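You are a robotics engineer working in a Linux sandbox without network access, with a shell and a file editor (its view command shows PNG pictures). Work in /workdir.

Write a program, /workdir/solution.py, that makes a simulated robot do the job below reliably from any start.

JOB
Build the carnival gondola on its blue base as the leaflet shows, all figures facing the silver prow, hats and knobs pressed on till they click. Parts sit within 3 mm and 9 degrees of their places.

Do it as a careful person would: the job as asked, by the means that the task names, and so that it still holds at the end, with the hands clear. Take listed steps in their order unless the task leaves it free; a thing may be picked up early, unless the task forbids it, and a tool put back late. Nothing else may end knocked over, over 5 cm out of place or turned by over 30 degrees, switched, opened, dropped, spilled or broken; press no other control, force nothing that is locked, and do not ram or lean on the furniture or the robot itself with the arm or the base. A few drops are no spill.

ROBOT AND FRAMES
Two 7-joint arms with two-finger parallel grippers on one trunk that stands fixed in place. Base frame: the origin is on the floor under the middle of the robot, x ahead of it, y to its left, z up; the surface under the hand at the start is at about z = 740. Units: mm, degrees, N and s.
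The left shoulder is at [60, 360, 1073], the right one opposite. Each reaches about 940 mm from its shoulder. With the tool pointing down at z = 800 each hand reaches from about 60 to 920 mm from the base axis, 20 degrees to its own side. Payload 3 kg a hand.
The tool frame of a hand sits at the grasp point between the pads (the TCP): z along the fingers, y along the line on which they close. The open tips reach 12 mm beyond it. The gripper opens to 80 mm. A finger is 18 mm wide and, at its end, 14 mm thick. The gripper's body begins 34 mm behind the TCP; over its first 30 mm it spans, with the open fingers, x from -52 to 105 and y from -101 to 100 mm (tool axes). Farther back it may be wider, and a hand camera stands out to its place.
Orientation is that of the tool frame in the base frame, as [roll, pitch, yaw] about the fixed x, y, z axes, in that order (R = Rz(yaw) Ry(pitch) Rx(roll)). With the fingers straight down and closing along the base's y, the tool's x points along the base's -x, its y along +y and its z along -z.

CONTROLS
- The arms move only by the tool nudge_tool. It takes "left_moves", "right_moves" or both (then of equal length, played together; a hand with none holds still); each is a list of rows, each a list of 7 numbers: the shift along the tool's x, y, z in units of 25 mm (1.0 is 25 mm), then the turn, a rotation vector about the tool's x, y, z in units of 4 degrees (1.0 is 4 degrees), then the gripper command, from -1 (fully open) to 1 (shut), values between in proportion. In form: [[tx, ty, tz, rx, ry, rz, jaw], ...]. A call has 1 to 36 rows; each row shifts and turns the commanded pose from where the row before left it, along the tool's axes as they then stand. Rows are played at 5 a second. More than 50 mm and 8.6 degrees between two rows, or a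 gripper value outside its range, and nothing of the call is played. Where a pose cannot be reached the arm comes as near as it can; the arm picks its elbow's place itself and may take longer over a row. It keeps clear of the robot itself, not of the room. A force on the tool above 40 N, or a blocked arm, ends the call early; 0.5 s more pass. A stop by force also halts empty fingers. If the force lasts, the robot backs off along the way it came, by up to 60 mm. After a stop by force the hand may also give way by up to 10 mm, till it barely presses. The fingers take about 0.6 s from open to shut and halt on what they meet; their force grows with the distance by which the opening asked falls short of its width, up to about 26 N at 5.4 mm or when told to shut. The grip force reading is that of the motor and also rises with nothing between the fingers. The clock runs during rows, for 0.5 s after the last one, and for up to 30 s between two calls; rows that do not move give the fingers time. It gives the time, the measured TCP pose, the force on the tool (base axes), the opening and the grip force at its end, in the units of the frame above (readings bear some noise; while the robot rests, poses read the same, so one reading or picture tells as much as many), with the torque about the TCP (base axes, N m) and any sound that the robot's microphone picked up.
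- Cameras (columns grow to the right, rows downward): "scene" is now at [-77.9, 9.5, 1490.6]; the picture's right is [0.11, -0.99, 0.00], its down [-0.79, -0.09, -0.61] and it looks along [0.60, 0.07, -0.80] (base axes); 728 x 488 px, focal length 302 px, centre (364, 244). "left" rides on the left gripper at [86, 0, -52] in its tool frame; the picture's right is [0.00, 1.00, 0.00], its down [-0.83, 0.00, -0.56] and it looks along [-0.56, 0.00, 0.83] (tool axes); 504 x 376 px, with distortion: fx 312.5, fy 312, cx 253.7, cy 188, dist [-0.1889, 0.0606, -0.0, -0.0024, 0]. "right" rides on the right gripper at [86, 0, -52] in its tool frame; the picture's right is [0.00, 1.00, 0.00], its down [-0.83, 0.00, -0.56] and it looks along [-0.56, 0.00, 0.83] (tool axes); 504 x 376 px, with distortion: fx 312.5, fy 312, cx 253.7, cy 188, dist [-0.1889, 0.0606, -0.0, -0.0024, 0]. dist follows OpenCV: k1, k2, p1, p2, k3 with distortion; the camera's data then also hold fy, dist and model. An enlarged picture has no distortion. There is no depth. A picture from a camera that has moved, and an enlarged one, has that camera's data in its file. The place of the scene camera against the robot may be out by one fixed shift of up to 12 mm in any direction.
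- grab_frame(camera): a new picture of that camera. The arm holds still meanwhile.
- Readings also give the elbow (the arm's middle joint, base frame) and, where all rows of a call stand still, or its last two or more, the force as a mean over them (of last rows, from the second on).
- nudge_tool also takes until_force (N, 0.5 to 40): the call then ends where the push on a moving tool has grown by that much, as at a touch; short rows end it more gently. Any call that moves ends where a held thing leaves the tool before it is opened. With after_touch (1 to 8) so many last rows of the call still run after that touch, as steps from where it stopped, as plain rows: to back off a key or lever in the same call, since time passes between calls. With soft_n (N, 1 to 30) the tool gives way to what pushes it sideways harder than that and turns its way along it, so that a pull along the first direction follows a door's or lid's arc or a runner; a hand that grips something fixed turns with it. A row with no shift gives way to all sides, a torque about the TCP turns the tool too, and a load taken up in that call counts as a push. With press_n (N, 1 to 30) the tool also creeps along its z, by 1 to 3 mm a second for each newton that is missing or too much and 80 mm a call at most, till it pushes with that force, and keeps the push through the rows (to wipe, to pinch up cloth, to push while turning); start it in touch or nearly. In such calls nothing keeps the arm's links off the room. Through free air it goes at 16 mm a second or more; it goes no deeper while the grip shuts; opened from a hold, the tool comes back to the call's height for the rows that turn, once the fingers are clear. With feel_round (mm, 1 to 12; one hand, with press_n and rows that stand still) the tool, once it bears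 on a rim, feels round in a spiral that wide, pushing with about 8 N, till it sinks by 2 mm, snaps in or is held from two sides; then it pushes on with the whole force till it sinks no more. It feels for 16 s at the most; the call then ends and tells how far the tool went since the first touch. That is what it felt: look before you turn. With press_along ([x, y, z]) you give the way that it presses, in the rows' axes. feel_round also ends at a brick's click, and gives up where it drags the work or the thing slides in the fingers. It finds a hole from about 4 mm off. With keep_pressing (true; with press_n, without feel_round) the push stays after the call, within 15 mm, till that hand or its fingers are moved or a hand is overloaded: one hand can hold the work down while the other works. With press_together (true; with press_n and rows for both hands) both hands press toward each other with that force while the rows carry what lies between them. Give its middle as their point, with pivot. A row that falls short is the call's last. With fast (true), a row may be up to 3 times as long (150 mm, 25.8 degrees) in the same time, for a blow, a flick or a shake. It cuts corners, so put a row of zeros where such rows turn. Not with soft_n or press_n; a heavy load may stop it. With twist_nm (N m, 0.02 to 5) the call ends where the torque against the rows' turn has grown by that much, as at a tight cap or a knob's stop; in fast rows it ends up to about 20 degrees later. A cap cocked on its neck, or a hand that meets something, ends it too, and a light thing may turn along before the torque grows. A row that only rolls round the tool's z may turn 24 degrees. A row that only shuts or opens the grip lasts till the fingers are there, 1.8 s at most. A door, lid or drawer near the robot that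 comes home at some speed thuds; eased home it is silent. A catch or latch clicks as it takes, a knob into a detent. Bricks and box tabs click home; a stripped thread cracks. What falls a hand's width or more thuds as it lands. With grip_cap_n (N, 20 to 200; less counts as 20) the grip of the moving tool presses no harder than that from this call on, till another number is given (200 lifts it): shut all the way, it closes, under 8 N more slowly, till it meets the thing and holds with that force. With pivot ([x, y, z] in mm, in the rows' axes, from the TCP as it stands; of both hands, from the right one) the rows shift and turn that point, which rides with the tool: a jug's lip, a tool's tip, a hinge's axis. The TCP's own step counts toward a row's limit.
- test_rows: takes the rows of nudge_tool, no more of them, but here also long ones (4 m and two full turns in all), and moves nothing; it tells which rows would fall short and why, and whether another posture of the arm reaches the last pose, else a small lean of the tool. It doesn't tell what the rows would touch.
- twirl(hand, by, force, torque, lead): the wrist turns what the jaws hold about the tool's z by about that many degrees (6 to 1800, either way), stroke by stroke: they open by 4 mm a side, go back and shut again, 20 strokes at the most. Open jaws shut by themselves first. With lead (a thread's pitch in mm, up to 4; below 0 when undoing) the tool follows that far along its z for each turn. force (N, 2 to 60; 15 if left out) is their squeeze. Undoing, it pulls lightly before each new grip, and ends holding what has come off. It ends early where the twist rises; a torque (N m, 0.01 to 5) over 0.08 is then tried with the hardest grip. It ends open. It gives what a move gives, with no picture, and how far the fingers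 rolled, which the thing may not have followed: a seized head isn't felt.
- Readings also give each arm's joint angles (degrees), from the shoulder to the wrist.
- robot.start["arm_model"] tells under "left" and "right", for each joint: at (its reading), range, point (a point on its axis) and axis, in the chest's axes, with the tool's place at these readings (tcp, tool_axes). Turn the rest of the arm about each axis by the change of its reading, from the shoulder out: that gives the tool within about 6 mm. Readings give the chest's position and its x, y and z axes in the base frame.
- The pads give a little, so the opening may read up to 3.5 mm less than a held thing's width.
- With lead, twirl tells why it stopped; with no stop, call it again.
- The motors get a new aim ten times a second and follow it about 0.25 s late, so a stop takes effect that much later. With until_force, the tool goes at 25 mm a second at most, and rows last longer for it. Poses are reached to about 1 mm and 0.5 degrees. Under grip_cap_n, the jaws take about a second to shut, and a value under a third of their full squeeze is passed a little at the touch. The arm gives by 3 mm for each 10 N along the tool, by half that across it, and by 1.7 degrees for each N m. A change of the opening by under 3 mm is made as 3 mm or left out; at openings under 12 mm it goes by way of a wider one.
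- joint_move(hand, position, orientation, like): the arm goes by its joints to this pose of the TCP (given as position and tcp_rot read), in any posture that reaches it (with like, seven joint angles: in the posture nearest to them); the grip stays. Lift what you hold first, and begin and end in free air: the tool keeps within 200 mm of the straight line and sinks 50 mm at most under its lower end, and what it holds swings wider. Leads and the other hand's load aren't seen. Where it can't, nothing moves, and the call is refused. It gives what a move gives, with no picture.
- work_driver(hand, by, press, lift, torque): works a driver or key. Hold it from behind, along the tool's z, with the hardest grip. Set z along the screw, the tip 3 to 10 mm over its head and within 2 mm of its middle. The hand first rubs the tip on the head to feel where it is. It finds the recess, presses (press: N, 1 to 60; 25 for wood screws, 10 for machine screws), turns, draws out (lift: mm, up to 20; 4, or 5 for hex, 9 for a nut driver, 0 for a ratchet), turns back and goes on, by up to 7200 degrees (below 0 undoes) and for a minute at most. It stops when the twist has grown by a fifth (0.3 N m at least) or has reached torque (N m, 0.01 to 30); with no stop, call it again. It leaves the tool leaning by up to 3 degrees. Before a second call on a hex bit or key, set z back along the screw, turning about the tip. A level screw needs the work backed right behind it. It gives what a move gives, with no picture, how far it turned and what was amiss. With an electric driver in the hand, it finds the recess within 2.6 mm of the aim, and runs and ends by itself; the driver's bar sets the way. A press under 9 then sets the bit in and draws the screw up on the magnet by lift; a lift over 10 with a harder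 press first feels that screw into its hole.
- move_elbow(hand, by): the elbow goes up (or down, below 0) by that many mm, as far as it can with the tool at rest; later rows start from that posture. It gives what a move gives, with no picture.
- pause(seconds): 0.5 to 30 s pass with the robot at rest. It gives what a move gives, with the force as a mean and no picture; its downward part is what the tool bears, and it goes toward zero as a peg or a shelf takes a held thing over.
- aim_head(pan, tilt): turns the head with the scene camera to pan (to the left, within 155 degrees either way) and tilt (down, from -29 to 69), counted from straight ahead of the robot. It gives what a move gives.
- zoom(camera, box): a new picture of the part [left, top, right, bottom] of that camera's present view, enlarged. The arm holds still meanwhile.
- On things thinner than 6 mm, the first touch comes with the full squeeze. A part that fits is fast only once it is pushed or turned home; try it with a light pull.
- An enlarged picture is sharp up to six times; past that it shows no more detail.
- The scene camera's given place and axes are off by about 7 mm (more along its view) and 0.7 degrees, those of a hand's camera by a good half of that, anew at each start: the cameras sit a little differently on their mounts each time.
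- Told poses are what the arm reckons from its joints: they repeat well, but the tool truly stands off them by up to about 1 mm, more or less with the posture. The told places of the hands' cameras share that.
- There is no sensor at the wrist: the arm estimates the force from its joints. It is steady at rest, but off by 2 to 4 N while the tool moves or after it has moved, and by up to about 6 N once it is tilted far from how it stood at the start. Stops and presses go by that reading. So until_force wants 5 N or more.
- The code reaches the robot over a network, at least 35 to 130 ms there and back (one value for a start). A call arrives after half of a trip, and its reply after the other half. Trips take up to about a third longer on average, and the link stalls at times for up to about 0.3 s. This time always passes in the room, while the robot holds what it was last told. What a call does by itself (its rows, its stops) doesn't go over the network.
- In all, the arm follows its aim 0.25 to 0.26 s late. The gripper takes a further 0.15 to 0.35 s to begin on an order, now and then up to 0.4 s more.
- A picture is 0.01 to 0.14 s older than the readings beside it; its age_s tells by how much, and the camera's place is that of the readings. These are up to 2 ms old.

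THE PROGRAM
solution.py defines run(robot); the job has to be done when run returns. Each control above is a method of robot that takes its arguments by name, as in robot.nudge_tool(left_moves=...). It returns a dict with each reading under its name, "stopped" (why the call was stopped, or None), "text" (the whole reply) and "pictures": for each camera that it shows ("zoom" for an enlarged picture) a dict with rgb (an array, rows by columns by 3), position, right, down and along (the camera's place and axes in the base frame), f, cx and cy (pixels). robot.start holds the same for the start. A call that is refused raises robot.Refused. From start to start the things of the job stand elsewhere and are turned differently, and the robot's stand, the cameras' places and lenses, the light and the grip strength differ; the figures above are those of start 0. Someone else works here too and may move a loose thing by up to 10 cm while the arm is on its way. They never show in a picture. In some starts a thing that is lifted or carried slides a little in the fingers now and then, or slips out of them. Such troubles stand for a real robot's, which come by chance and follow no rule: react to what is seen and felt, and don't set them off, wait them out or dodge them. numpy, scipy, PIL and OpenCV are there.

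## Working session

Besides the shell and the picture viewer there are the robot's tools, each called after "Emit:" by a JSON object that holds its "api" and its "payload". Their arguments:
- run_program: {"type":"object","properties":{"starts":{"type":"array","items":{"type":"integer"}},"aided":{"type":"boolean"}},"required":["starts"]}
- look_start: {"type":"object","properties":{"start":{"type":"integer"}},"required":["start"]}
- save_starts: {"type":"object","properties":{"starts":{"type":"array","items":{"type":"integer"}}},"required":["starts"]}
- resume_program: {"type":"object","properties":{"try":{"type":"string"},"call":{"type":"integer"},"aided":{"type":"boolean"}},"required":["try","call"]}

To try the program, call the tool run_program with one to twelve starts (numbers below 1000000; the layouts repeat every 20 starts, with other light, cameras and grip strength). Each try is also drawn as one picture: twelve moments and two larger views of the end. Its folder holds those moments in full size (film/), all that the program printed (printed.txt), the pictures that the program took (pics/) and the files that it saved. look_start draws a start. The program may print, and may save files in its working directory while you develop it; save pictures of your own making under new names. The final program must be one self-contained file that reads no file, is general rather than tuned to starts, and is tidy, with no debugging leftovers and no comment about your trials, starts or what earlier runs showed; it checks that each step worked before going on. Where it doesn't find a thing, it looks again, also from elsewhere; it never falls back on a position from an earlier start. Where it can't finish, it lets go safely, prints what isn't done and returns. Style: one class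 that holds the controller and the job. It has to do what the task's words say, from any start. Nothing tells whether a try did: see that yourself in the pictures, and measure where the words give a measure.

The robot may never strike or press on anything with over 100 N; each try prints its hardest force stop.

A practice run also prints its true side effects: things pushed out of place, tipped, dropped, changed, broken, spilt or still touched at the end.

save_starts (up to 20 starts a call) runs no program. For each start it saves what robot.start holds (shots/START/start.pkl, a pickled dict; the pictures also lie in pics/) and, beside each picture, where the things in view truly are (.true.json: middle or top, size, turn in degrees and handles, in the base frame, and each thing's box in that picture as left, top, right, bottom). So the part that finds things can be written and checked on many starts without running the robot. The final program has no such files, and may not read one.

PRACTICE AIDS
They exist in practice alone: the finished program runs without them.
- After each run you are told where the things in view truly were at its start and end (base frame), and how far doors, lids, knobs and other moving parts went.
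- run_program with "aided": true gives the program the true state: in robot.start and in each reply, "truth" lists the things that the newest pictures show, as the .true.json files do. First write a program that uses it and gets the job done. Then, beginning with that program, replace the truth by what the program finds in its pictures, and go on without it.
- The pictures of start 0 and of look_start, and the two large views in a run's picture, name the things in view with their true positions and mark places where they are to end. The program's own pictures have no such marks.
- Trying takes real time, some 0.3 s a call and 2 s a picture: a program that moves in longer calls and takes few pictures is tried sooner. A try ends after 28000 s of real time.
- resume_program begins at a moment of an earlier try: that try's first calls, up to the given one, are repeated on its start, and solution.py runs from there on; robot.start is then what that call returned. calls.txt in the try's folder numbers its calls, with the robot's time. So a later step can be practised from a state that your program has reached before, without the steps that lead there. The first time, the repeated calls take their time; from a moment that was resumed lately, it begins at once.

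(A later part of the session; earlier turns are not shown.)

```bash
cd /workdir && cat src/4_arm.py
```

```text
# -------------------------------------------------------------------------------------------- arms
# These functions take many poses, or many rows of joint angles, at once.

DOWN = np.diag([-1.0, 1.0, -1.0, 1.0])
MOUNT = frame(np.array([[0, 1, 0], [-0.8271, 0, -0.56205], [-0.56205, 0, 0.8271]]).T, (86.4, 0, -52.1))


def make_arm(model, chest):
    axes = unit(model["axis"]) @ chest[:3, :3].T
    skews = np.cross(np.eye(3), axes[:, None])
    tool = chest @ frame(Rotation.from_matrix(np.transpose(model["tool_axes"])).as_matrix(), model["tcp"])
    return Record(zero=np.radians(model["at"]), limits=np.radians(model["range"]), axes=axes, skews=skews,
                  squares=skews @ skews, points=apply(chest, model["point"]), tool=tool)


def times(matrices, vectors):
    return (matrices @ vectors[..., None])[..., 0]


def forward(arm, joints):
    """The tool's poses, and a point on each joint's axis with its direction."""
    change = (joints - arm.zero)[..., None, None]
    links = np.tile(np.eye(4), (len(joints), 7, 1, 1))
    links[..., :3, :3] += np.sin(change) * arm.skews + (1 - np.cos(change)) * arm.squares
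    links[..., :3, 3] = arm.points - times(links[..., :3, :3], arm.points)
    for k in range(1, 7):
        links[:, k] = links[:, k - 1] @ links[:, k]
    turns = links[..., :3, :3]
    return links[:, 6] @ arm.tool, times(turns, arm.points) + links[..., :3, 3], times(turns, arm.axes)


def strain(arm, joints):
    """How far each joint is from where it is at ease: upper arm unrolled, all well inside their ranges."""
    low, high = arm.limits.T
    return 4 * (joints - np.clip(joints, low + 0.4, high - 0.4)) + joints * [0, 0, 1, 0, 0.15, 0, 0]


def postures(arm, poses, joints=None):
    """Joint angles that reach the poses with the elbow up, and how awkward they are (infinite if out of reach)."""
    poses = np.asarray(poses)
    low, high = arm.limits.T + [[0.1], [-0.1]]
    low[3] = np.radians(36)

    def miss(tools):
        turns = Rotation.from_matrix(poses[:, :3, :3] @ tools[:, :3, :3].swapaxes(1, 2)).as_rotvec()
        return np.c_[(poses[:, :3, 3] - tools[:, :3, 3]) / 300, turns]

    ease = 0.3 if joints is None else 0.0
    if joints is None:
        wrists = poses[:, :3, 3] - 200 * poses[:, :3, 2] - arm.points[0]
        joints = np.tile([0, 0.2, 0, 2.0, 0, 0.95, -0.8], (len(poses), 1))
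        joints[:, 0] = np.arctan2(wrists[:, 1], wrists[:, 0]) * np.sign(arm.axes[0, 2])
        tools, _, axes = forward(arm, joints)
        joints[:, 6] += (miss(tools)[:, 3:] * axes[:, 6]).sum(1)
    for step in range(28):
        joints = np.clip(joints, low, high)
        tools, points, axes = forward(arm, joints)
        error = miss(tools)
        slopes = np.concatenate([np.cross(axes, tools[:, None, :3, 3] - points) / 300, axes], 2)
        change = -strain(arm, joints) * ease * (step < 18)
        rest = error - times(slopes.swapaxes(1, 2), change)
        change += (slopes @ np.linalg.solve(slopes.swapaxes(1, 2) @ slopes + 1e-3 * np.eye(6), rest[..., None]))[..., 0]
        joints = joints + change / np.maximum(1.0, np.abs(change).max(1, keepdims=True) / 0.5)
    awkward = (strain(arm, joints) ** 2).sum(1) + 0.04 * (joints[:, 6] - arm.limits[6].mean()) ** 2
    awkward += 6 * np.maximum(1.0 - joints[:, 3], 0) ** 2 + 2 * np.maximum(0.3 - joints[:, 5], 0) ** 2
    centres, radii = arm_balls(arm, joints)
    from_other_foot = (np.linalg.norm(centres[..., :2] - arm.points[0, :2] * [1, -1], axis=2) - radii).min(1)
    possible = (np.abs(error).max(1) < 2e-3) & (np.abs(joints[:, 2]) < 1.1) & (from_other_foot > 155)
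    return joints, np.where(possible, awkward, np.inf)


def headroom(arm, pose, joints):
    """How far an arm can lift its tool straight up from a pose."""
    rises = np.arange(0, 500, 10)
    _, awkward = postures(arm, [shift(z=rise + 10) @ pose for rise in rises], np.tile(joints, (len(rises), 1)))
    return rises[np.argmax(np.r_[np.isinf(awkward[:-1]), True])]


def crossing(arm, ends, seeds, level, stride):
    """Steps between two poses that keep to a level if they can: their poses and postures, and all postures passed."""
    (first, last), _ = postures(arm, ends, np.array(seeds))
    length = max(gap(*ends)[0], 90 * np.abs(last - first).max())
    count = 1 + max(int(length / stride), 2 * (ends[:, 2, 3].min() < level - 1))
    seeds = np.linspace(first, last, count + 1)
    poses = forward(arm, seeds)[0]
    straight = poses.copy()
    straight[:, :3, 3] = np.maximum(np.linspace(*ends[:, :3, 3], count + 1), [-np.inf, -np.inf, level])
    poses[[0, -1]] = straight[[0, -1]] = ends
    joints, awkward = postures(arm, straight, seeds)
    reached = np.isfinite(awkward)
    poses[reached], seeds[reached] = straight[reached], joints[reached]
    return poses, seeds, np.vstack([np.linspace(a, b, 3 + int(length / count / 18)) for a, b in zip(seeds, seeds[1:])])


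def arm_balls(arm, joints):
    """Centres and radii of balls that enclose the arm and, last of all, the hand."""
    tools, points, axes = forward(arm, joints)
    shoulder, upper, elbow, wrist, flange = points[:, [0, 2, 3, 4, 6]].swapaxes(0, 1)
    back, outward, up = np.sign(arm.points[0, 1]) * axes[:, 4:].swapaxes(0, 1)
    balls = [(shoulder, 100), ((shoulder + upper) / 2, 80), (upper, 90), (elbow, 105), (wrist + 270 * back, 70),
             (wrist + 180 * back - 15 * outward, 75), (wrist + 90 * back - 65 * outward, 65), (wrist, 60),
             (wrist - 75 * outward, 65), (flange + 150 * up, 58), (flange + 95 * up, 60)]
    for x, y, z, radius in ((0, 40, -130, 58), (0, -40, -130, 58), (0, 0, -65, 58), (0, 68, -67, 50),
                            (0, -68, -67, 50), (85, 0, -66, 32), (0, 36, -12, 36), (0, -36, -12, 36)):
        balls.append((tools[:, :3] @ [x, y, z, 1.0], radius))
    return np.stack([centre for centre, _ in balls], 1), np.array([radius for _, radius in balls])


def arm_gaps(arm, joints, other_arm, other_joints, with_hands=True):
    """The room that each posture leaves to the other arm; that between the two hands may be left out."""
    centres, radii = arm_balls(arm, joints)
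    others, other_radii = arm_balls(other_arm, np.atleast_2d(other_joints))
    gaps = np.linalg.norm(centres[:, :, None] - others[:, None], axis=3) - radii[:, None] - other_radii
    if not with_hands:
        gaps[:, 11:, 11:] = np.inf
    return gaps.min((1, 2))


def behind_arm(arm, joints, eye, point):
    """Whether an arm, its hand left out, stands between an eye and a point."""
    (centres,), radii = arm_balls(arm, joints[None])
    return np.any(np.linalg.norm(np.linspace(eye, point, 20)[:, None] - centres[:11], axis=2) < radii[:11])


# --------------------------------------------------------------------------------------- clearance
# A relief gives the height of things over each square mm of the table. What lies above it is clear,
# and so is the way straight up from there.

RELIEF_CORNER, RELIEF_SIZE = np.array([0, -800]), np.array([1200, 1600])
SPARE = 16  # by how much the fingers open beyond a part's width where there is room


def relief_patch(body):
    """The corner and the heights of the relief of one body."""
    triangles = apply(body.pose, body.mesh.corners)[body.mesh.faces]
    normals = body.mesh.normals @ body.pose[:3, :3].T
    corner = np.floor(triangles[..., :2].min((0, 1))).astype(int) - 32
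    heights = np.zeros(np.ceil(triangles[..., :2].max((0, 1))).astype(int) + 33 - corner, np.float32)
    for triangle, normal in zip(triangles - [*corner, 0], normals):
        if normal[2] > 0.02:
            cells = np.round(triangle[:, :2]).astype(np.int32)
            low, high = cells.min(0), cells.max(0) + 1
            inside = cv2.fillConvexPoly(np.zeros(high - low, np.uint8), (cells - low)[:, ::-1], 1)
            x, y = np.ogrid[low[0]:high[0], low[1]:high[1]]
            z = (normal @ triangle[0] - normal[0] * x - normal[1] * y) / normal[2]
            window = heights[low[0]:high[0], low[1]:high[1]]
            window[:] = np.maximum(window, inside * z.clip(triangle[:, 2].min(), triangle[:, 2].max()))
    return corner, heights


def relief(bodies, margin, floor):
    """The relief of the bodies over a floor, each widened by a margin."""
    heights = np.full(RELIEF_SIZE, floor, np.float32)
    disc = (np.hypot(*np.mgrid[-margin:margin + 1, -margin:margin + 1]) < margin + 0.3).astype(np.uint8)
    for body in bodies:
        if getattr(body, "patch_pose", None) is not body.pose:
            body.patch_corner, bare = relief_patch(body)
            body.patch_pose, body.patches = body.pose, {0: bare}
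        if margin not in body.patches:
            body.patches[margin] = cv2.dilate(body.patches[0], disc)
        patch, start = body.patches[margin], body.patch_corner - RELIEF_CORNER
        low, high = np.maximum(start, 0), np.minimum(start + patch.shape, RELIEF_SIZE)
        if np.all(high > low):
            window = heights[tuple(map(slice, low, high))]
            np.maximum(window, patch[tuple(map(slice, low - start, high - start))], out=window)
    return heights


def height_at(heights, points):
    x, y = (np.clip((points[..., k] - (RELIEF_CORNER[k] - 0.5)).astype(np.int32), 0, RELIEF_SIZE[k] - 1)
            for k in (0, 1))
    return heights[x, y]


def sunk(heights, poses, points):
    """How deep the points, taken to each of the poses, dip into a relief; below 0 they are clear by so much."""
    clouds = (apply(pose, points) for pose in poses)
    return np.array([(height_at(heights, cloud) - cloud[:, 2]).max() for cloud in clouds])


def arm_sunk(heights, arm, joints):
    centres, radii = arm_balls(arm, joints)
    spokes = np.r_[circle(0.8, -0.6, sides=8), [-UP]]
    cloud = centres[:, 3:11, None] + radii[3:11, None, None] * spokes
    return (height_at(heights, cloud) - cloud[..., 2]).max((1, 2))


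def probes(shape, spacing):
    """Points along the sharp edges of a mesh and over its faces."""
    edges = shape.corners[shape.edges[shape.sharp]]
    along = [np.linspace(a, b, 2 + int(np.linalg.norm(b - a) / spacing)) for a, b in edges]
    return np.unique(np.vstack([shape.skin, shape.corners, *along]).round(1), axis=0)


def finger_poses(width):
    return [turn(z=side) @ shift(y=width / 2) for side in (0, 180)]


@functools.lru_cache
def finger_probes(width):
    return np.vstack([apply(pose, FINGER_PROBES) for pose in finger_poses(width)])


def fingers_apart(one, other):
    """Whether the fingertips of two hands that both hold a part keep out of each other's way."""
    x, y, z = np.abs(apply(shift(z=-3) @ one.hold @ inv(other.hold), finger_probes(other.grip.width)[::3])).T
    return not np.any((x < 12) & (z < 12) & (y > one.grip.width / 2 - 3) & (y < one.grip.width / 2 + 25))


def hands_gap(one, other):
    """The least room between two hands that both hold a part, while either of them opens and draws back."""
    def cloud(plan, spares, backs):
        points = np.vstack([PALM_PROBES, *(finger_probes(plan.grip.width + spare) for spare in spares)])
        return np.vstack([apply(inv(plan.hold) @ shift(z=-back), points) for back in backs])

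    def room(staying, leaving):
        tree = KDTree(cloud(staying, [0], [0]))
        return tree.query(cloud(leaving, (0, SPARE), (0, 10, 25)), distance_upper_bound=16)[0].min()

    return min(room(one, other), room(other, one))


FINGER_PROBES, PALM_PROBES = probes(FINGER, 2.5), probes(PALM, 7)
```

```bash
cd /workdir && sed -n 1,520p src/6_job.py
```

```text
# --------------------------------------------------------------------------------------------- job

# Ways to open the fingers round a part: the cost, the spare width, and the room left round fingers and palm.
OPENINGS = (0, 20, 7, 12), (0.3, 13, 4, 12), (0.8, 26, 2, 7), (1, 8, 2, 4), (2.5, 4, 1, 4)
APART = 150  # how far from a part the hands begin and end when they pass it on


class GondolaBuilder:
    """Drives the arms and cameras, keeps track of the parts, and builds the gondola."""

    def __init__(self, robot):
        self.robot, self.reading = robot, robot.start
        pictures = robot.start["pictures"]
        chest = frame(np.transpose(robot.start["chest axes"]), robot.start["chest position"])
        self.hands = [Record(name=name, arm=make_arm(robot.start["arm_model"][name], chest), lens=pictures[name],
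                             mount=MOUNT, jaw=80.0, load=None, hold=None, tried=[]) for name in ("left", "right")]
        for hand, other in zip(self.hands, self.hands[::-1]):
            hand.aim, hand.other, hand.side = self.tool(hand), other, np.sign(hand.arm.points[0, 1])
        self.head = Record(name="scene", lens=pictures["scene"], camera=told_camera(pictures["scene"]))
        self.table = TABLE
        self.settled, self.current, self.last_seen, self.random = True, None, None, np.random.default_rng(0)
        self.parts = kit()
        self.base, self.board, self.leaflet, self.surroundings = (
            Record(name=name, mesh=mesh(shell, 20), pose=None, done=False)
            for name, shell in (("base", base_shell()), ("board", board_shell()), ("leaflet", leaflet_shell()),
                                ("surroundings", surroundings_shell())))
        named = {thing.name: thing for thing in [self.base, *self.parts]}
        for part in self.parts:
            part.parent = named[part.parent]

    # readings

    def tool(self, hand):
        rotation = Rotation.from_euler("xyz", self.reading[hand.name + "_tcp_rot"], degrees=True)
        return frame(rotation.as_matrix(), self.reading[hand.name + "_position"])

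    def joints(self, hand):
        return np.radians(self.reading[hand.name + "_joint angles"])

    def width(self, hand):
        return self.reading[hand.name + "_width"]

    def gripper(self, *hands):
        """The bodies of the two fingers and of the palm of each hand."""
        bodies = []
        for hand in hands:
            shapes = [(FINGER, pose) for pose in finger_poses(self.width(hand))] + [(PALM, np.eye(4))]
            bodies += [Record(name=(hand.name, k), mesh=shape, pose=self.tool(hand) @ pose)
                       for k, (shape, pose) in enumerate(shapes)]
        return bodies

    def riders(self, carrier):
        """The parts that have been put on a thing, and those on them."""
        children = [part for part in self.parts if part.parent is carrier and part.done]
        return children + [rider for child in children for rider in self.riders(child)]

    def place_riders(self, carrier):
        for rider in self.riders(carrier):
            rider.pose = rider.parent.pose @ rider.seat

    def things(self, *left_out):
        """All that is known to stand on the table."""
        carried = [thing for hand in self.hands if hand.load for thing in (hand.load, *self.riders(hand.load))]
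        names = [thing.name for thing in (*left_out, *carried)]
        return [thing for thing in (self.base, self.board, self.leaflet, *self.parts)
                if thing.pose is not None and thing.name not in names]

    def obstacles(self, *left_out):
        """The relief that the arms keep above on their ways."""
        known = [] if self.surroundings.pose is None else [self.surroundings]
        return relief(self.things(*left_out) + known, 20, self.table + 52)

    # moves

    def note(self, reading):
        self.reading, self.settled = reading, False
        if self.current and any(sound in reading["text"] for sound in ("snap", "click")):
            self.current.clicked = True
        for hand in self.hands:
            part = hand.load
            if part:
                part.pose = self.tool(hand) @ hand.hold
                self.place_riders(part)
                if self.width(hand) < 1.5:
                    hand.load = None
                    self.forget(part)
                    raise RuntimeError(f"the {part.name} slipped out of the fingers")

    def forget(self, part):
        if self.last_seen is None:
            self.last_seen = middle_of(part)
        part.pose, part.measured = None, False

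    def glide(self, hand, *legs, **options):
        """Moves the tool along straight legs, each a goal and the mm for a row. Tells whether it got there."""
        poses = [hand.aim]
        for goal, mm in legs:
            poses += line(poses[-1], goal, mm, min(mm, 6))
        for first in range(0, len(poses) - 1, 36):
            stretch = poses[first:first + 37]
            rows = [[*(inv(a) @ b)[:3, 3] / 25, *np.degrees(turn_between(a, b)) / 4, 1 - hand.jaw / 40]
                    for a, b in zip(stretch, stretch[1:])]
            self.reading = self.robot.nudge_tool(**{hand.name + "_moves": np.array(rows).tolist()}, **options)
            stopped = self.reading["stopped"]
            hand.aim = self.tool(hand) if stopped else stretch[-1]
            self.note(self.reading)
            if stopped:
                return False
        return True

    def set_jaw(self, hand, width):
        if hand.jaw != min(width, 80.0):
            hand.jaw = min(width, 80.0)
            self.glide(hand, (hand.aim, 1), (hand.aim, 1))

    def route(self, hand, goal):
        """The lowest clear way to a place over the goal: its poses, their postures and how it crowds the other arm."""
        arm, start, heights = hand.arm, hand.aim, self.obstacles()
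        points = np.vstack([PALM_PROBES[::5], finger_probes(self.width(hand))[::8]])
        if hand.load:
            points = np.vstack([points, apply(hand.hold, hand.load.mesh.skin[:500])])
        (end,), (awkward,) = postures(arm, [goal])
        if np.isinf(awkward):
            return None
        for most in (headroom(arm, start, self.joints(hand)), np.inf):
            level, limits = min(start[2, 3], goal[2, 3]), (most, headroom(arm, goal, end))
            while level < self.table + 500:
                ends = np.array([shift(z=np.clip(level - pose[2, 3], 0, limit)) @ pose
                                 for pose, limit in zip((start, goal), limits)])
                poses, joints, passed = crossing(arm, ends, [self.joints(hand), end], level, 120 if hand.load else 320)
                short = 18 + np.max([sunk(heights, forward(arm, passed)[0], points), arm_sunk(heights, arm, passed)])
                if short <= 0:
                    room = arm_gaps(arm, passed, hand.other.arm, self.joints(hand.other))
                    crowded = max(min(room[0] - 5, 10) - room.min(), 0)
                    return Record(poses=poses, joints=joints, goal=goal, crowded=crowded)
                level += max(short, 10)
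        return None

    def swing(self, hand, pose, joints):
        """Moves the arm to a pose by its joints, or in a straight line if the robot finds no way for that."""
        angles = Rotation.from_matrix(pose[:3, :3]).as_euler("xyz", degrees=True)
        try:
            self.reading = self.robot.joint_move(hand=hand.name, position=pose[:3, 3].tolist(),
                                                 orientation=angles.tolist(), like=np.degrees(joints).tolist())
        except self.robot.Refused:
            self.glide(hand, (pose, 20))
        else:
            hand.aim = self.tool(hand) if self.reading["stopped"] else pose
            self.note(self.reading)
        if self.reading["stopped"] or gap(self.tool(hand), pose)[0] > 12:
            raise RuntimeError(self.reading["stopped"] or "the arm fell short")

    def follow(self, hand, route):
        """Takes the hand up as far as needed, across by its joints, and down to the goal."""
        if not route:
            raise RuntimeError("no clear way")
        if route.poses[0][2, 3] > hand.aim[2, 3] + 1:
            self.glide(hand, (route.poses[0], 15 if hand.load else 30))
        for pose, joints in zip(route.poses[1:], route.joints[1:]):
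            self.swing(hand, pose, joints)
        if hand.aim[2, 3] > route.goal[2, 3] + 0.1 and not self.glide(hand, (route.goal, 12)):
            raise RuntimeError(self.reading["stopped"])

    def travel(self, hand, goal):
        route = self.route(hand, goal)
        if route and route.crowded and not hand.other.load:
            self.park(hand.other)
            route = self.route(hand, goal)
        self.follow(hand, route)

    def resting_place(self, hand):
        return shift(240, 660 * hand.side, self.table + 340) @ DOWN

    def park(self, hand):
        """Takes a hand aside. If the other one is in its way and can get out better, that one goes first."""
        if gap(hand.aim, self.resting_place(hand))[0] < 5:
            return
        route = self.route(hand, self.resting_place(hand))
        if route and route.crowded and not hand.other.load:
            other_route = self.route(hand.other, self.resting_place(hand.other))
            if other_route and other_route.crowded < route.crowded:
                self.follow(hand.other, other_route)
        self.follow(hand, route)

    # pictures

    def camera(self, eye):
        return eye.camera if eye is self.head else self.tool(eye) @ eye.mount

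    def lens_pixels(self, eye, points):
        """Where points are in the plain picture of a camera."""
        local = apply(inv(self.camera(eye)), points)
        flat = np.clip(local[:, :2] / np.maximum(local[:, 2:], 1), -1.3, 1.3)
        k1, k2 = eye.lens.get("dist", (0, 0))[:2]
        square = (flat ** 2).sum(1, keepdims=True)
        return flat * (1 + k1 * square + k2 * square ** 2) * eye.lens["f"] + [eye.lens["cx"], eye.lens["cy"]]

    def picture(self, eye, points, enlarged=1.0):
        """A view of the points by the head or a hand, joined from several pictures if one is not enlarged enough."""
        if not self.settled:
            self.note(self.robot.pause(seconds=0.6))
            self.settled = True
        size = np.array(eye.lens["rgb"].shape[1::-1])
        pixels = self.lens_pixels(eye, points).clip(0, size)
        low, high = pixels.min(0), pixels.max(0)
        box = np.ceil(size * np.clip(((high - low + 4) / size).max(), 1 / 6, 1 / enlarged))
        counts = np.where(enlarged > 1, 1 + np.ceil((high - low - box).clip(0) / (0.9 * box)), 1).astype(int)
        tiles = []
        for cell in np.ndindex(*counts):
            corner = (low + high - box) / 2 + 0.9 * box * (cell - (counts - 1) / 2)
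            corner = corner.round().clip(0, size - box)
            reply = self.robot.zoom(camera=eye.name, box=np.r_[corner, corner + box].astype(int).tolist())
            tiles.append(reply["pictures"]["zoom"])
        f = tiles[0]["f"]
        starts = np.array([[-tile["cx"] * f / tile["f"], -tile["cy"] * f / tile["f"]] for tile in tiles])
        whole = np.max([start + size * f / tile["f"] for start, tile in zip(starts, tiles)], 0) - starts.min(0)
        rgb = np.zeros((*whole.round().astype(int)[::-1], 3), np.uint8)
        for start, tile in zip(starts - starts.min(0), tiles):
            factor = f / tile["f"]
            cv2.warpAffine(np.asarray(tile["rgb"], np.uint8), np.c_[factor * np.eye(2), start + (factor - 1) / 2],
                           rgb.shape[1::-1], rgb, borderMode=cv2.BORDER_TRANSPARENT)
        grippers = {hand.name: self.gripper(hand) for hand in self.hands}
        scene = [self.base, self.board, self.leaflet, *self.parts, *grippers["left"], *grippers["right"]]
        return make_view(rgb, self.camera(eye), f, -starts.min(0) - 0.5, scene, eye=eye, grippers=grippers)

    def viewpoints(self, hand, target, rises, distances):
        """Clear poses from which the hand's camera looks down on the target at these angles, with their costs."""
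        sight = hand.mount @ turn(x=-8)
        backs = [shift(*-apply(sight, [0, 0, distance])) for distance in distances]
        poses = np.array([shift(*target) @ turn(z=way) @ DOWN @ turn(y=rise - 48) @ back
                          for way in range(0, 360, 15) for rise in rises for back in backs])
        joints, costs = postures(hand.arm, poses)
        heights = self.obstacles()
        costs[np.maximum(sunk(heights, poses, np.r_[PALM_PROBES[::5], finger_probes(80)[::8]]),
                         arm_sunk(heights, hand.arm, joints)) > -22] = np.inf
        room = arm_gaps(hand.arm, joints, hand.other.arm, self.joints(hand.other))
        costs[room < 25] += np.inf if hand.other.load else 1.0
        costs += 0.1 * np.abs(joints - self.joints(hand)).max(1)
        return [(cost + repeats(hand, pose), pose) for cost, pose in zip(costs, poses) if np.isfinite(cost)]

    def take_stand(self, hands, target, rises, distances, drawback):
        """Takes one of the hands to where its camera has the least drawback, and returns that hand."""
        stands = [(cost + drawback((pose @ hand.mount)[:3, 3]), hand, pose)
                  for hand in hands for cost, pose in self.viewpoints(hand, target, rises, distances)]
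        for _, hand, pose in sorted(stands, key=lambda stand: stand[0])[:25]:
            route = self.route(hand, pose)
            if route and not (route.crowded and hand.other.load):
                hand.tried.append(pose)
                self.travel(hand, pose)
                self.set_jaw(hand, 80)
                return hand
        raise RuntimeError("no place to look from")

    # getting ready

    def calibrate(self, hand):
        """Finds where the camera sits on the hand from pictures of the fingers."""
        def finger_views(width, groups, margin):
            self.set_jaw(hand, width)
            fingers = self.gripper(hand)
            return [self.picture(hand, np.vstack([around(fingers[k], margin) for k in group])) for group in groups]

        def adjust(views, slack, reaches):
            fit(views, [], [(views, slack)], lambda view: view.grippers[hand.name][:2], reaches)
            hand.mount = inv(self.tool(hand)) @ views[0].camera

        view, = finger_views(30, [(0, 1)], 14)
        shell = sum((placed(pose, finger_shell()) for pose in finger_poses(self.width(hand))), [])
        view.scene, tool, axes = [], self.tool(hand), view.camera[:3, :3]
        poses = [shift(*depth * axes[:, 2]) @ tool for depth in range(-18, 19, 3)]
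        _, pose = seek([view], Record(name="fingers", mesh=mesh(shell)), poses, grid(0.7, 18, 18, 0) @ axes.T, 1.5)[0]
        view.camera = tool @ inv(pose) @ view.camera
        adjust([view], leeway(3, 0.2), (2, 1.5, 1, 0.6, 0.4))
        views = finger_views(4, [(0, 1)], 1) + finger_views(42, [(0,), (1,)], 1) + finger_views(80, [(0,), (1,)], 1)
        adjust(views, leeway(2, 0.5), (1, 0.7, 0.5, 0.3, 0.2, 0.15, 0.15))
        return np.mean([max(edge_match(view, finger) for finger in view.grippers[hand.name][:2]) for view in views])

    def find_base(self):
        """Finds the base with the head, if need be with the arms out of the way and the head turned."""
        for pan in (0, 30, -30, None):
            view = self.picture(self.head, [[x, y, self.table] for x in (250, 1000) for y in (-450, 450)])
            pose = blue_slab(view)
            if pose is not None:
                break
            if pan is None:
                raise RuntimeError("the base is not to be seen")
            for hand in self.hands:
                self.park(hand)
            self.note(self.robot.aim_head(pan=pan, tilt=52))
            self.head.camera = told_camera(self.robot.grab_frame(camera="scene")["pictures"]["scene"])
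        both = Record(name="base", mesh=BASE_ON_BOARD)
        sight = unit(pose[:3, 3] - view.camera[:3, 3])
        poses = [shift(*depth * sight) @ pose @ turn(z=way + more)
                 for depth in range(-40, 41, 10) for way in (0, 180) for more in range(-3, 4)]
        guesses = [body_at(both, pose) for _, pose in seek([view], both, poses, grid(3, 24, 24, 0), 0.3)[:3]]
        for guess in guesses:
            fit([view], [(guess, leeway(10, [1, 1, 3]))], reaches=np.geomspace(8, 2, 8))
        view.base = max(guesses, key=lambda guess: edge_match(view, guess)).pose
        self.set_base(view.base)
        return view

    def set_base(self, pose):
        level = shift(*pose[:3, 3]) @ turn(z=np.degrees(np.arctan2(pose[1, 0], pose[0, 0])))
        self.base.pose = self.board.pose = self.surroundings.pose = level

    def view_base(self, hand):
        """Calibrates the camera of a hand over the base and returns its view of it."""
        self.park(hand.other)
        for x, y in ((-20, 90), (-110, 60), (-70, 180)):
            place = self.base.pose[:3, 3] + [x, hand.side * y, 260]
            self.travel(hand, shift(*place) @ turn(z=-90 * hand.side) @ DOWN @ turn(y=30))
            hand.mount = MOUNT
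            match = self.calibrate(hand)
            print("calib", match)  #D
            if match > 0.4:
                return self.picture(hand, around(self.base, 20))
        raise RuntimeError(f"the {hand.name} camera does not show the fingers as it should")

    def measure_base(self, views):
        guess = Record(name="base", mesh=BASE_ON_BOARD, pose=self.base.pose)
        for view in views:
            view.scene = view.grippers[view.eye.name] + self.parts
        poses = [shift(z=z) @ guess.pose @ turn(z=way) for z in range(-24, 25, 8) for way in (-1.5, 0, 1.5)]
        _, guess.pose = seek(views, guess, poses, grid(2, 30, 30, 4), 0.5)[0]
        stands = [([view], STAND) for view in views]
        fit(views, [(guess, leeway(5, [0.02, 0.02, 1]))], stands, reaches=np.geomspace(6, 1, 10))
        print("   base", pv(guess.pose), np.array([edge_match(view, guess) for view in views]))  #D
        if min(edge_match(view, guess) for view in views) < 0.35:
            raise RuntimeError("the base is not clearly to be seen")
        return guess.pose

    def get_ready(self):
        """Measures the base with both hands, and by it where the head's camera stands."""
        overview = self.find_base()
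        self.set_base(self.measure_base([self.view_base(hand) for hand in self.hands]))
        self.table = self.base.pose[2, 3] - 26.8
        overview.camera = self.base.pose @ inv(overview.base) @ overview.camera
        fit([overview], [], [([overview], leeway(12, 1))], lambda view: [self.base, self.board], np.geomspace(8, 2, 6))
        self.head.camera, self.base.done = overview.camera, True

    # finding the parts

    def find_leaflet(self):
        corners = [(x, y, z) for x in (-350, 350) for y, z in ((120, -27), (420, 260))]
        view = self.picture(self.head, apply(self.base.pose, corners))
        poses = [self.base.pose @ shift(0, 200, -27) @ turn(z=way) for way in range(60, 121, 2)]
        offsets = grid(3, 200, 100, 0) @ self.base.pose[:3, :3].T
        _, self.leaflet.pose = seek([view], self.leaflet, poses, offsets, 0.25)[0]
        fit([view], [(self.leaflet, leeway([8, 8, 0.1], [0.02, 0.02, 2]))], reaches=np.geomspace(10, 2, 6))

    def ground(self, part):
        return relief([thing for thing in self.things(part) if thing.name in ("board", "base", "hull")], 0, self.table)

    def free_areas(self, view):
        """The pixels of a view that show nothing known: first on the table, then in the hull."""
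        x, y, _ = apply(inv(self.base.pose), on_level(view, 4 * np.indices(view.size // 4).T, self.table + 15)).T
        table = cv2.resize(np.uint8((x > -580) & (x < 440) & (y > -290) & (y < 330)).T, view.rgb.shape[1::-1])
        hulls = [thing for thing in self.things() if thing.name == "hull"]
        others = self.things(self.base, self.board, *hulls) + self.gripper(*self.hands)
        known = silhouette(view, *others) | (paint_map(view.rgb, "water") > 0.5)
        for body in [self.board, *hulls]:
            known[tuple(outline(view, body, 20000)[1].round().astype(int).T[::-1])] = 1
        known, hull = (cv2.dilate(mask, np.ones((5, 5))) for mask in (known, silhouette(view, *hulls)))
        return table > (known | hull), hull > known

    def candidates(self, view, part):
        """Likenesses and poses of what could be the part in a view, the likeliest places first."""
        eye, view = view.eye, shrunk(view, on_level(view, view.size / 2, self.table), 600, 1.4)
        places = [self.base.pose @ shift(*HOLDERS[part.name], -12)] if part.name in HOLDERS else []
        if part.parent.done and part.views:
            places.append(part.parent.pose @ part.seat)
        for pose in places:
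            yield from fitted([view], part, seek([view], part, [pose], grid(1, 5, 5, 0), density_for(part)), 1)
        for free in self.free_areas(view):
            for place in sightings(view, part, free, self.ground(part)):
                reach = 8 + 1.4 * part.mesh.radius
                close = view if eye is self.head else self.picture(eye, place + circle(reach, 0))
                yield resting_at(close, part, place, self.ground(part), eye is not self.head)

    def spot(self, view, parts):
        """Looks all over a view for those of the parts whose places are not known, the large ones first."""
        for part in sorted(parts, key=lambda part: -part.mesh.radius):
            if part.pose is None:
                found = [(FAINTLY - 0.06 * (view.eye is self.head), None)]
                for score, pose in self.candidates(view, part):
                    if all(np.linalg.norm(apply(pose, part.mesh.middle) - miss) > 15 for _, miss, _, _ in part.misses):
                        found.append((score, pose))
                    if found[-1][0] > (CLEARLY + FAIRLY) / 2:
                        break
                print("   spot", part.name, np.array([score for score, _ in found[1:]]))  #D
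                part.pose = best(found)[1]

    def blocked(self, eye, points, *left_out):
        """The share of the points that things on the table or a loaded hand hide from the eye."""
        loaded = [hand for hand in self.hands if hand.load]
        if any(behind_arm(hand.arm, self.joints(hand), eye, points.mean(0)) for hand in loaded):
            return 1.0
        return hidden(eye, points, self.things(*left_out) + self.gripper(*loaded)).mean()

    def mistaken(self, part, pose):
        """Whether what was taken for a part in this pose is a piece of another, which is at least as large."""
        others = [other for other in self.parts if other.name not in ("hull", "seat", part.name, part.parent.name)
                  and (other.measured or other.done) and other.mesh.radius >= part.mesh.radius]
        return any(encloses(other, apply(pose, part.mesh.middle)) for other in others)

    def inspect(self, parts):
        """Measures parts from two or three sides with the cameras on the hands."""
        def drawback(part, eye):
            middle = middle_of(part)
            points = apply(part.pose, part.mesh.skin[part.mesh.skin[:, 2] > part.depth][:32]) + circle(5, 3, sides=32)
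            sameness = sum(max(0, 1 - angle(eye - middle, view.camera[:3, 3] - middle) / 50) for view in part.views)
            return 5 * self.blocked(eye, points, part) + 4 * sameness + 8 * max(0, 0.4 - broadside(part, eye))

        def unusual(sight):
            return ((angle(sight, UP) - 37) / 22) ** 4 + (np.linalg.norm(sight) - 280) / 50

        def in_sight(hand, part):
            eye, pixels = self.camera(hand)[:3, 3], self.lens_pixels(hand, around(part, 12))
            return (np.linalg.norm(middle_of(part) - eye) < 380 and drawback(part, eye) < 1
                    and np.all((pixels > 0) & (pixels < np.array(hand.lens["rgb"].shape[1::-1]) * [1, 0.68])))

        for part in parts:
            part.views = []
        for part in sorted(parts, key=lambda part: -part.mesh.radius):
            for count in (2, 3):
                while len(part.views) < count:
                    hand = self.take_stand(self.hands, middle_of(part), (30, 45, 62, 78), (280, 380),
                                           lambda eye: drawback(part, eye) + unusual(eye - middle_of(part)))
                    for other in parts:
                        if other is part or (len(other.views) < 2 and in_sight(hand, other)):
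                            other.views.append(self.picture(hand, around(other, 14), 1.8))
                score, pose = recognise(part.views, part, 20, self.ground(part))
                print("   inspect", part.name, count, round(score, 2), pv(pose), "mistaken" * self.mistaken(part, pose))  #D
                score *= not self.mistaken(part, pose)
                if score > CLEARLY:
                    break
            if score > FAIRLY:
                part.pose, part.measured = pose, True
            else:
                part.misses.append((score, middle_of(part), pose, part.views))
                self.forget(part)
        for part in self.parts:
            if part.measured and not part.done and self.mistaken(part, part.pose):
                self.forget(part)

    def overviews(self):
        """Views of the table: twice that of the head, then from the hands, beginning where a part was last seen."""
        for hand in self.hands:
            self.park(hand)
        if self.leaflet.pose is None:
            self.find_leaflet()
        corners = [(x, y, z) for x in (-540, 440) for y, z in ((-280, -27), (230, 20))]
        yield from 2 * [self.picture(self.head, apply(self.base.pose, corners), 4.5)]
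        spots = apply(self.base.pose, [(x, y, -16) for x in (-360, -140, 80, 300) for y in (-140, 60)])
        first = spots[0] if self.last_seen is None else np.r_[self.last_seen[:2], spots[0, 2]]
        for target in sorted([first, first, *spots], key=lambda spot: np.linalg.norm(spot - first)):
            sight = [*self.random.normal(0, 0.3, 2), 1]
            hand = self.take_stand(self.hands, target, (65, 80), (340,), lambda eye: angle(eye - target, sight) / 10)
            yield self.picture(hand, target + oblong(280, 280, 0), 1.8)

    def locate(self, parts):
        """Measures the parts, searching the table for those that are not where they were thought to be.

        If the search shows a part nowhere clearly, it is taken to be where it was seen best."""
        for part in parts:
            part.misses = []
        overviews = self.overviews()
        while True:
            self.inspect([part for part in parts if part.pose is not None and not part.measured])
            lost = [part for part in parts if not part.measured]
            view = lost and next(overviews, None)
            if not view:
                break
            self.spot(view, lost)
        for part in lost:
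            part.searches += 1
            if not part.misses or best(part.misses)[0] < FAINTLY:
                raise RuntimeError(f"the {part.name} is not to be seen")
            _, _, part.pose, part.views = best(part.misses)
            part.measured = True
        self.last_seen = None

    # choosing a grip

    def reliefs(self, *left_out):
        things = self.things(*left_out) + [self.surroundings]
        return {margin: relief(things, margin, self.table) for margin in (1, 2, 4, 7, 12, 20)}

    def room(self, tool, grip, reliefs, inner=None):
        """The cost, the tool's pose and the opening with which a hand has room for a grip, or None.

        With inner, the reliefs without the part that is to be gripped, the tool may be set higher."""
        slack = grip.slack if inner else 0
        least = max(0, 1 + sunk((inner or reliefs)[1], [tool], finger_probes(grip.width + 3))[0])
        for cramp, spare, margin, palm_margin in OPENINGS if least <= slack else ():
            rise = max(least, 1 + sunk(reliefs[margin], [tool], finger_probes(grip.width + spare))[0],
                       palm_margin / 2 + 2 + sunk(reliefs[palm_margin], [tool], PALM_PROBES)[0])
            if rise <= slack and grip.width + spare <= 80:
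                return Record(cost=cramp + rise / 10, tool=shift(z=rise) @ tool, opening=grip.width + spare)
        return None

    def effort(self, hand, tools, reliefs):
        """How awkward it is for an arm to come down to each pose of the tool and to lift from it.

        Infinite where it cannot, or has failed twice."""
        above, coming = postures(hand.arm, shift(z=30) @ tools)
        joints, awkward = postures(hand.arm, tools, above)
        _, lifted = postures(hand.arm, shift(z=85) @ tools, above)
        tries = np.array([repeats(hand, tool) for tool in tools])
        barred = np.isinf(coming + lifted) | (tries > 1) | (arm_sunk(reliefs[20], hand.arm, joints) > -12)
        return np.where(barred, np.inf, awkward + tries + [slant(tool) for tool in tools])

    def plan(self, part, goals, holds):
        """The best way for one hand to take a part to one of the goals with one of the holds, or None."""
        carry = goals[0] @ inv(part.pose)
        holds = [(tool, grip) for tool, grip in holds if handy(tool, 25) and handy(carry @ tool, 12)]
        if not holds:
            return None
        outer, inner = self.reliefs(), self.reliefs(part)
        picks = [(effort + grip.cost + 3 * abs(tool[2, 1]), slant(carry @ tool), hand, tool, grip)
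```

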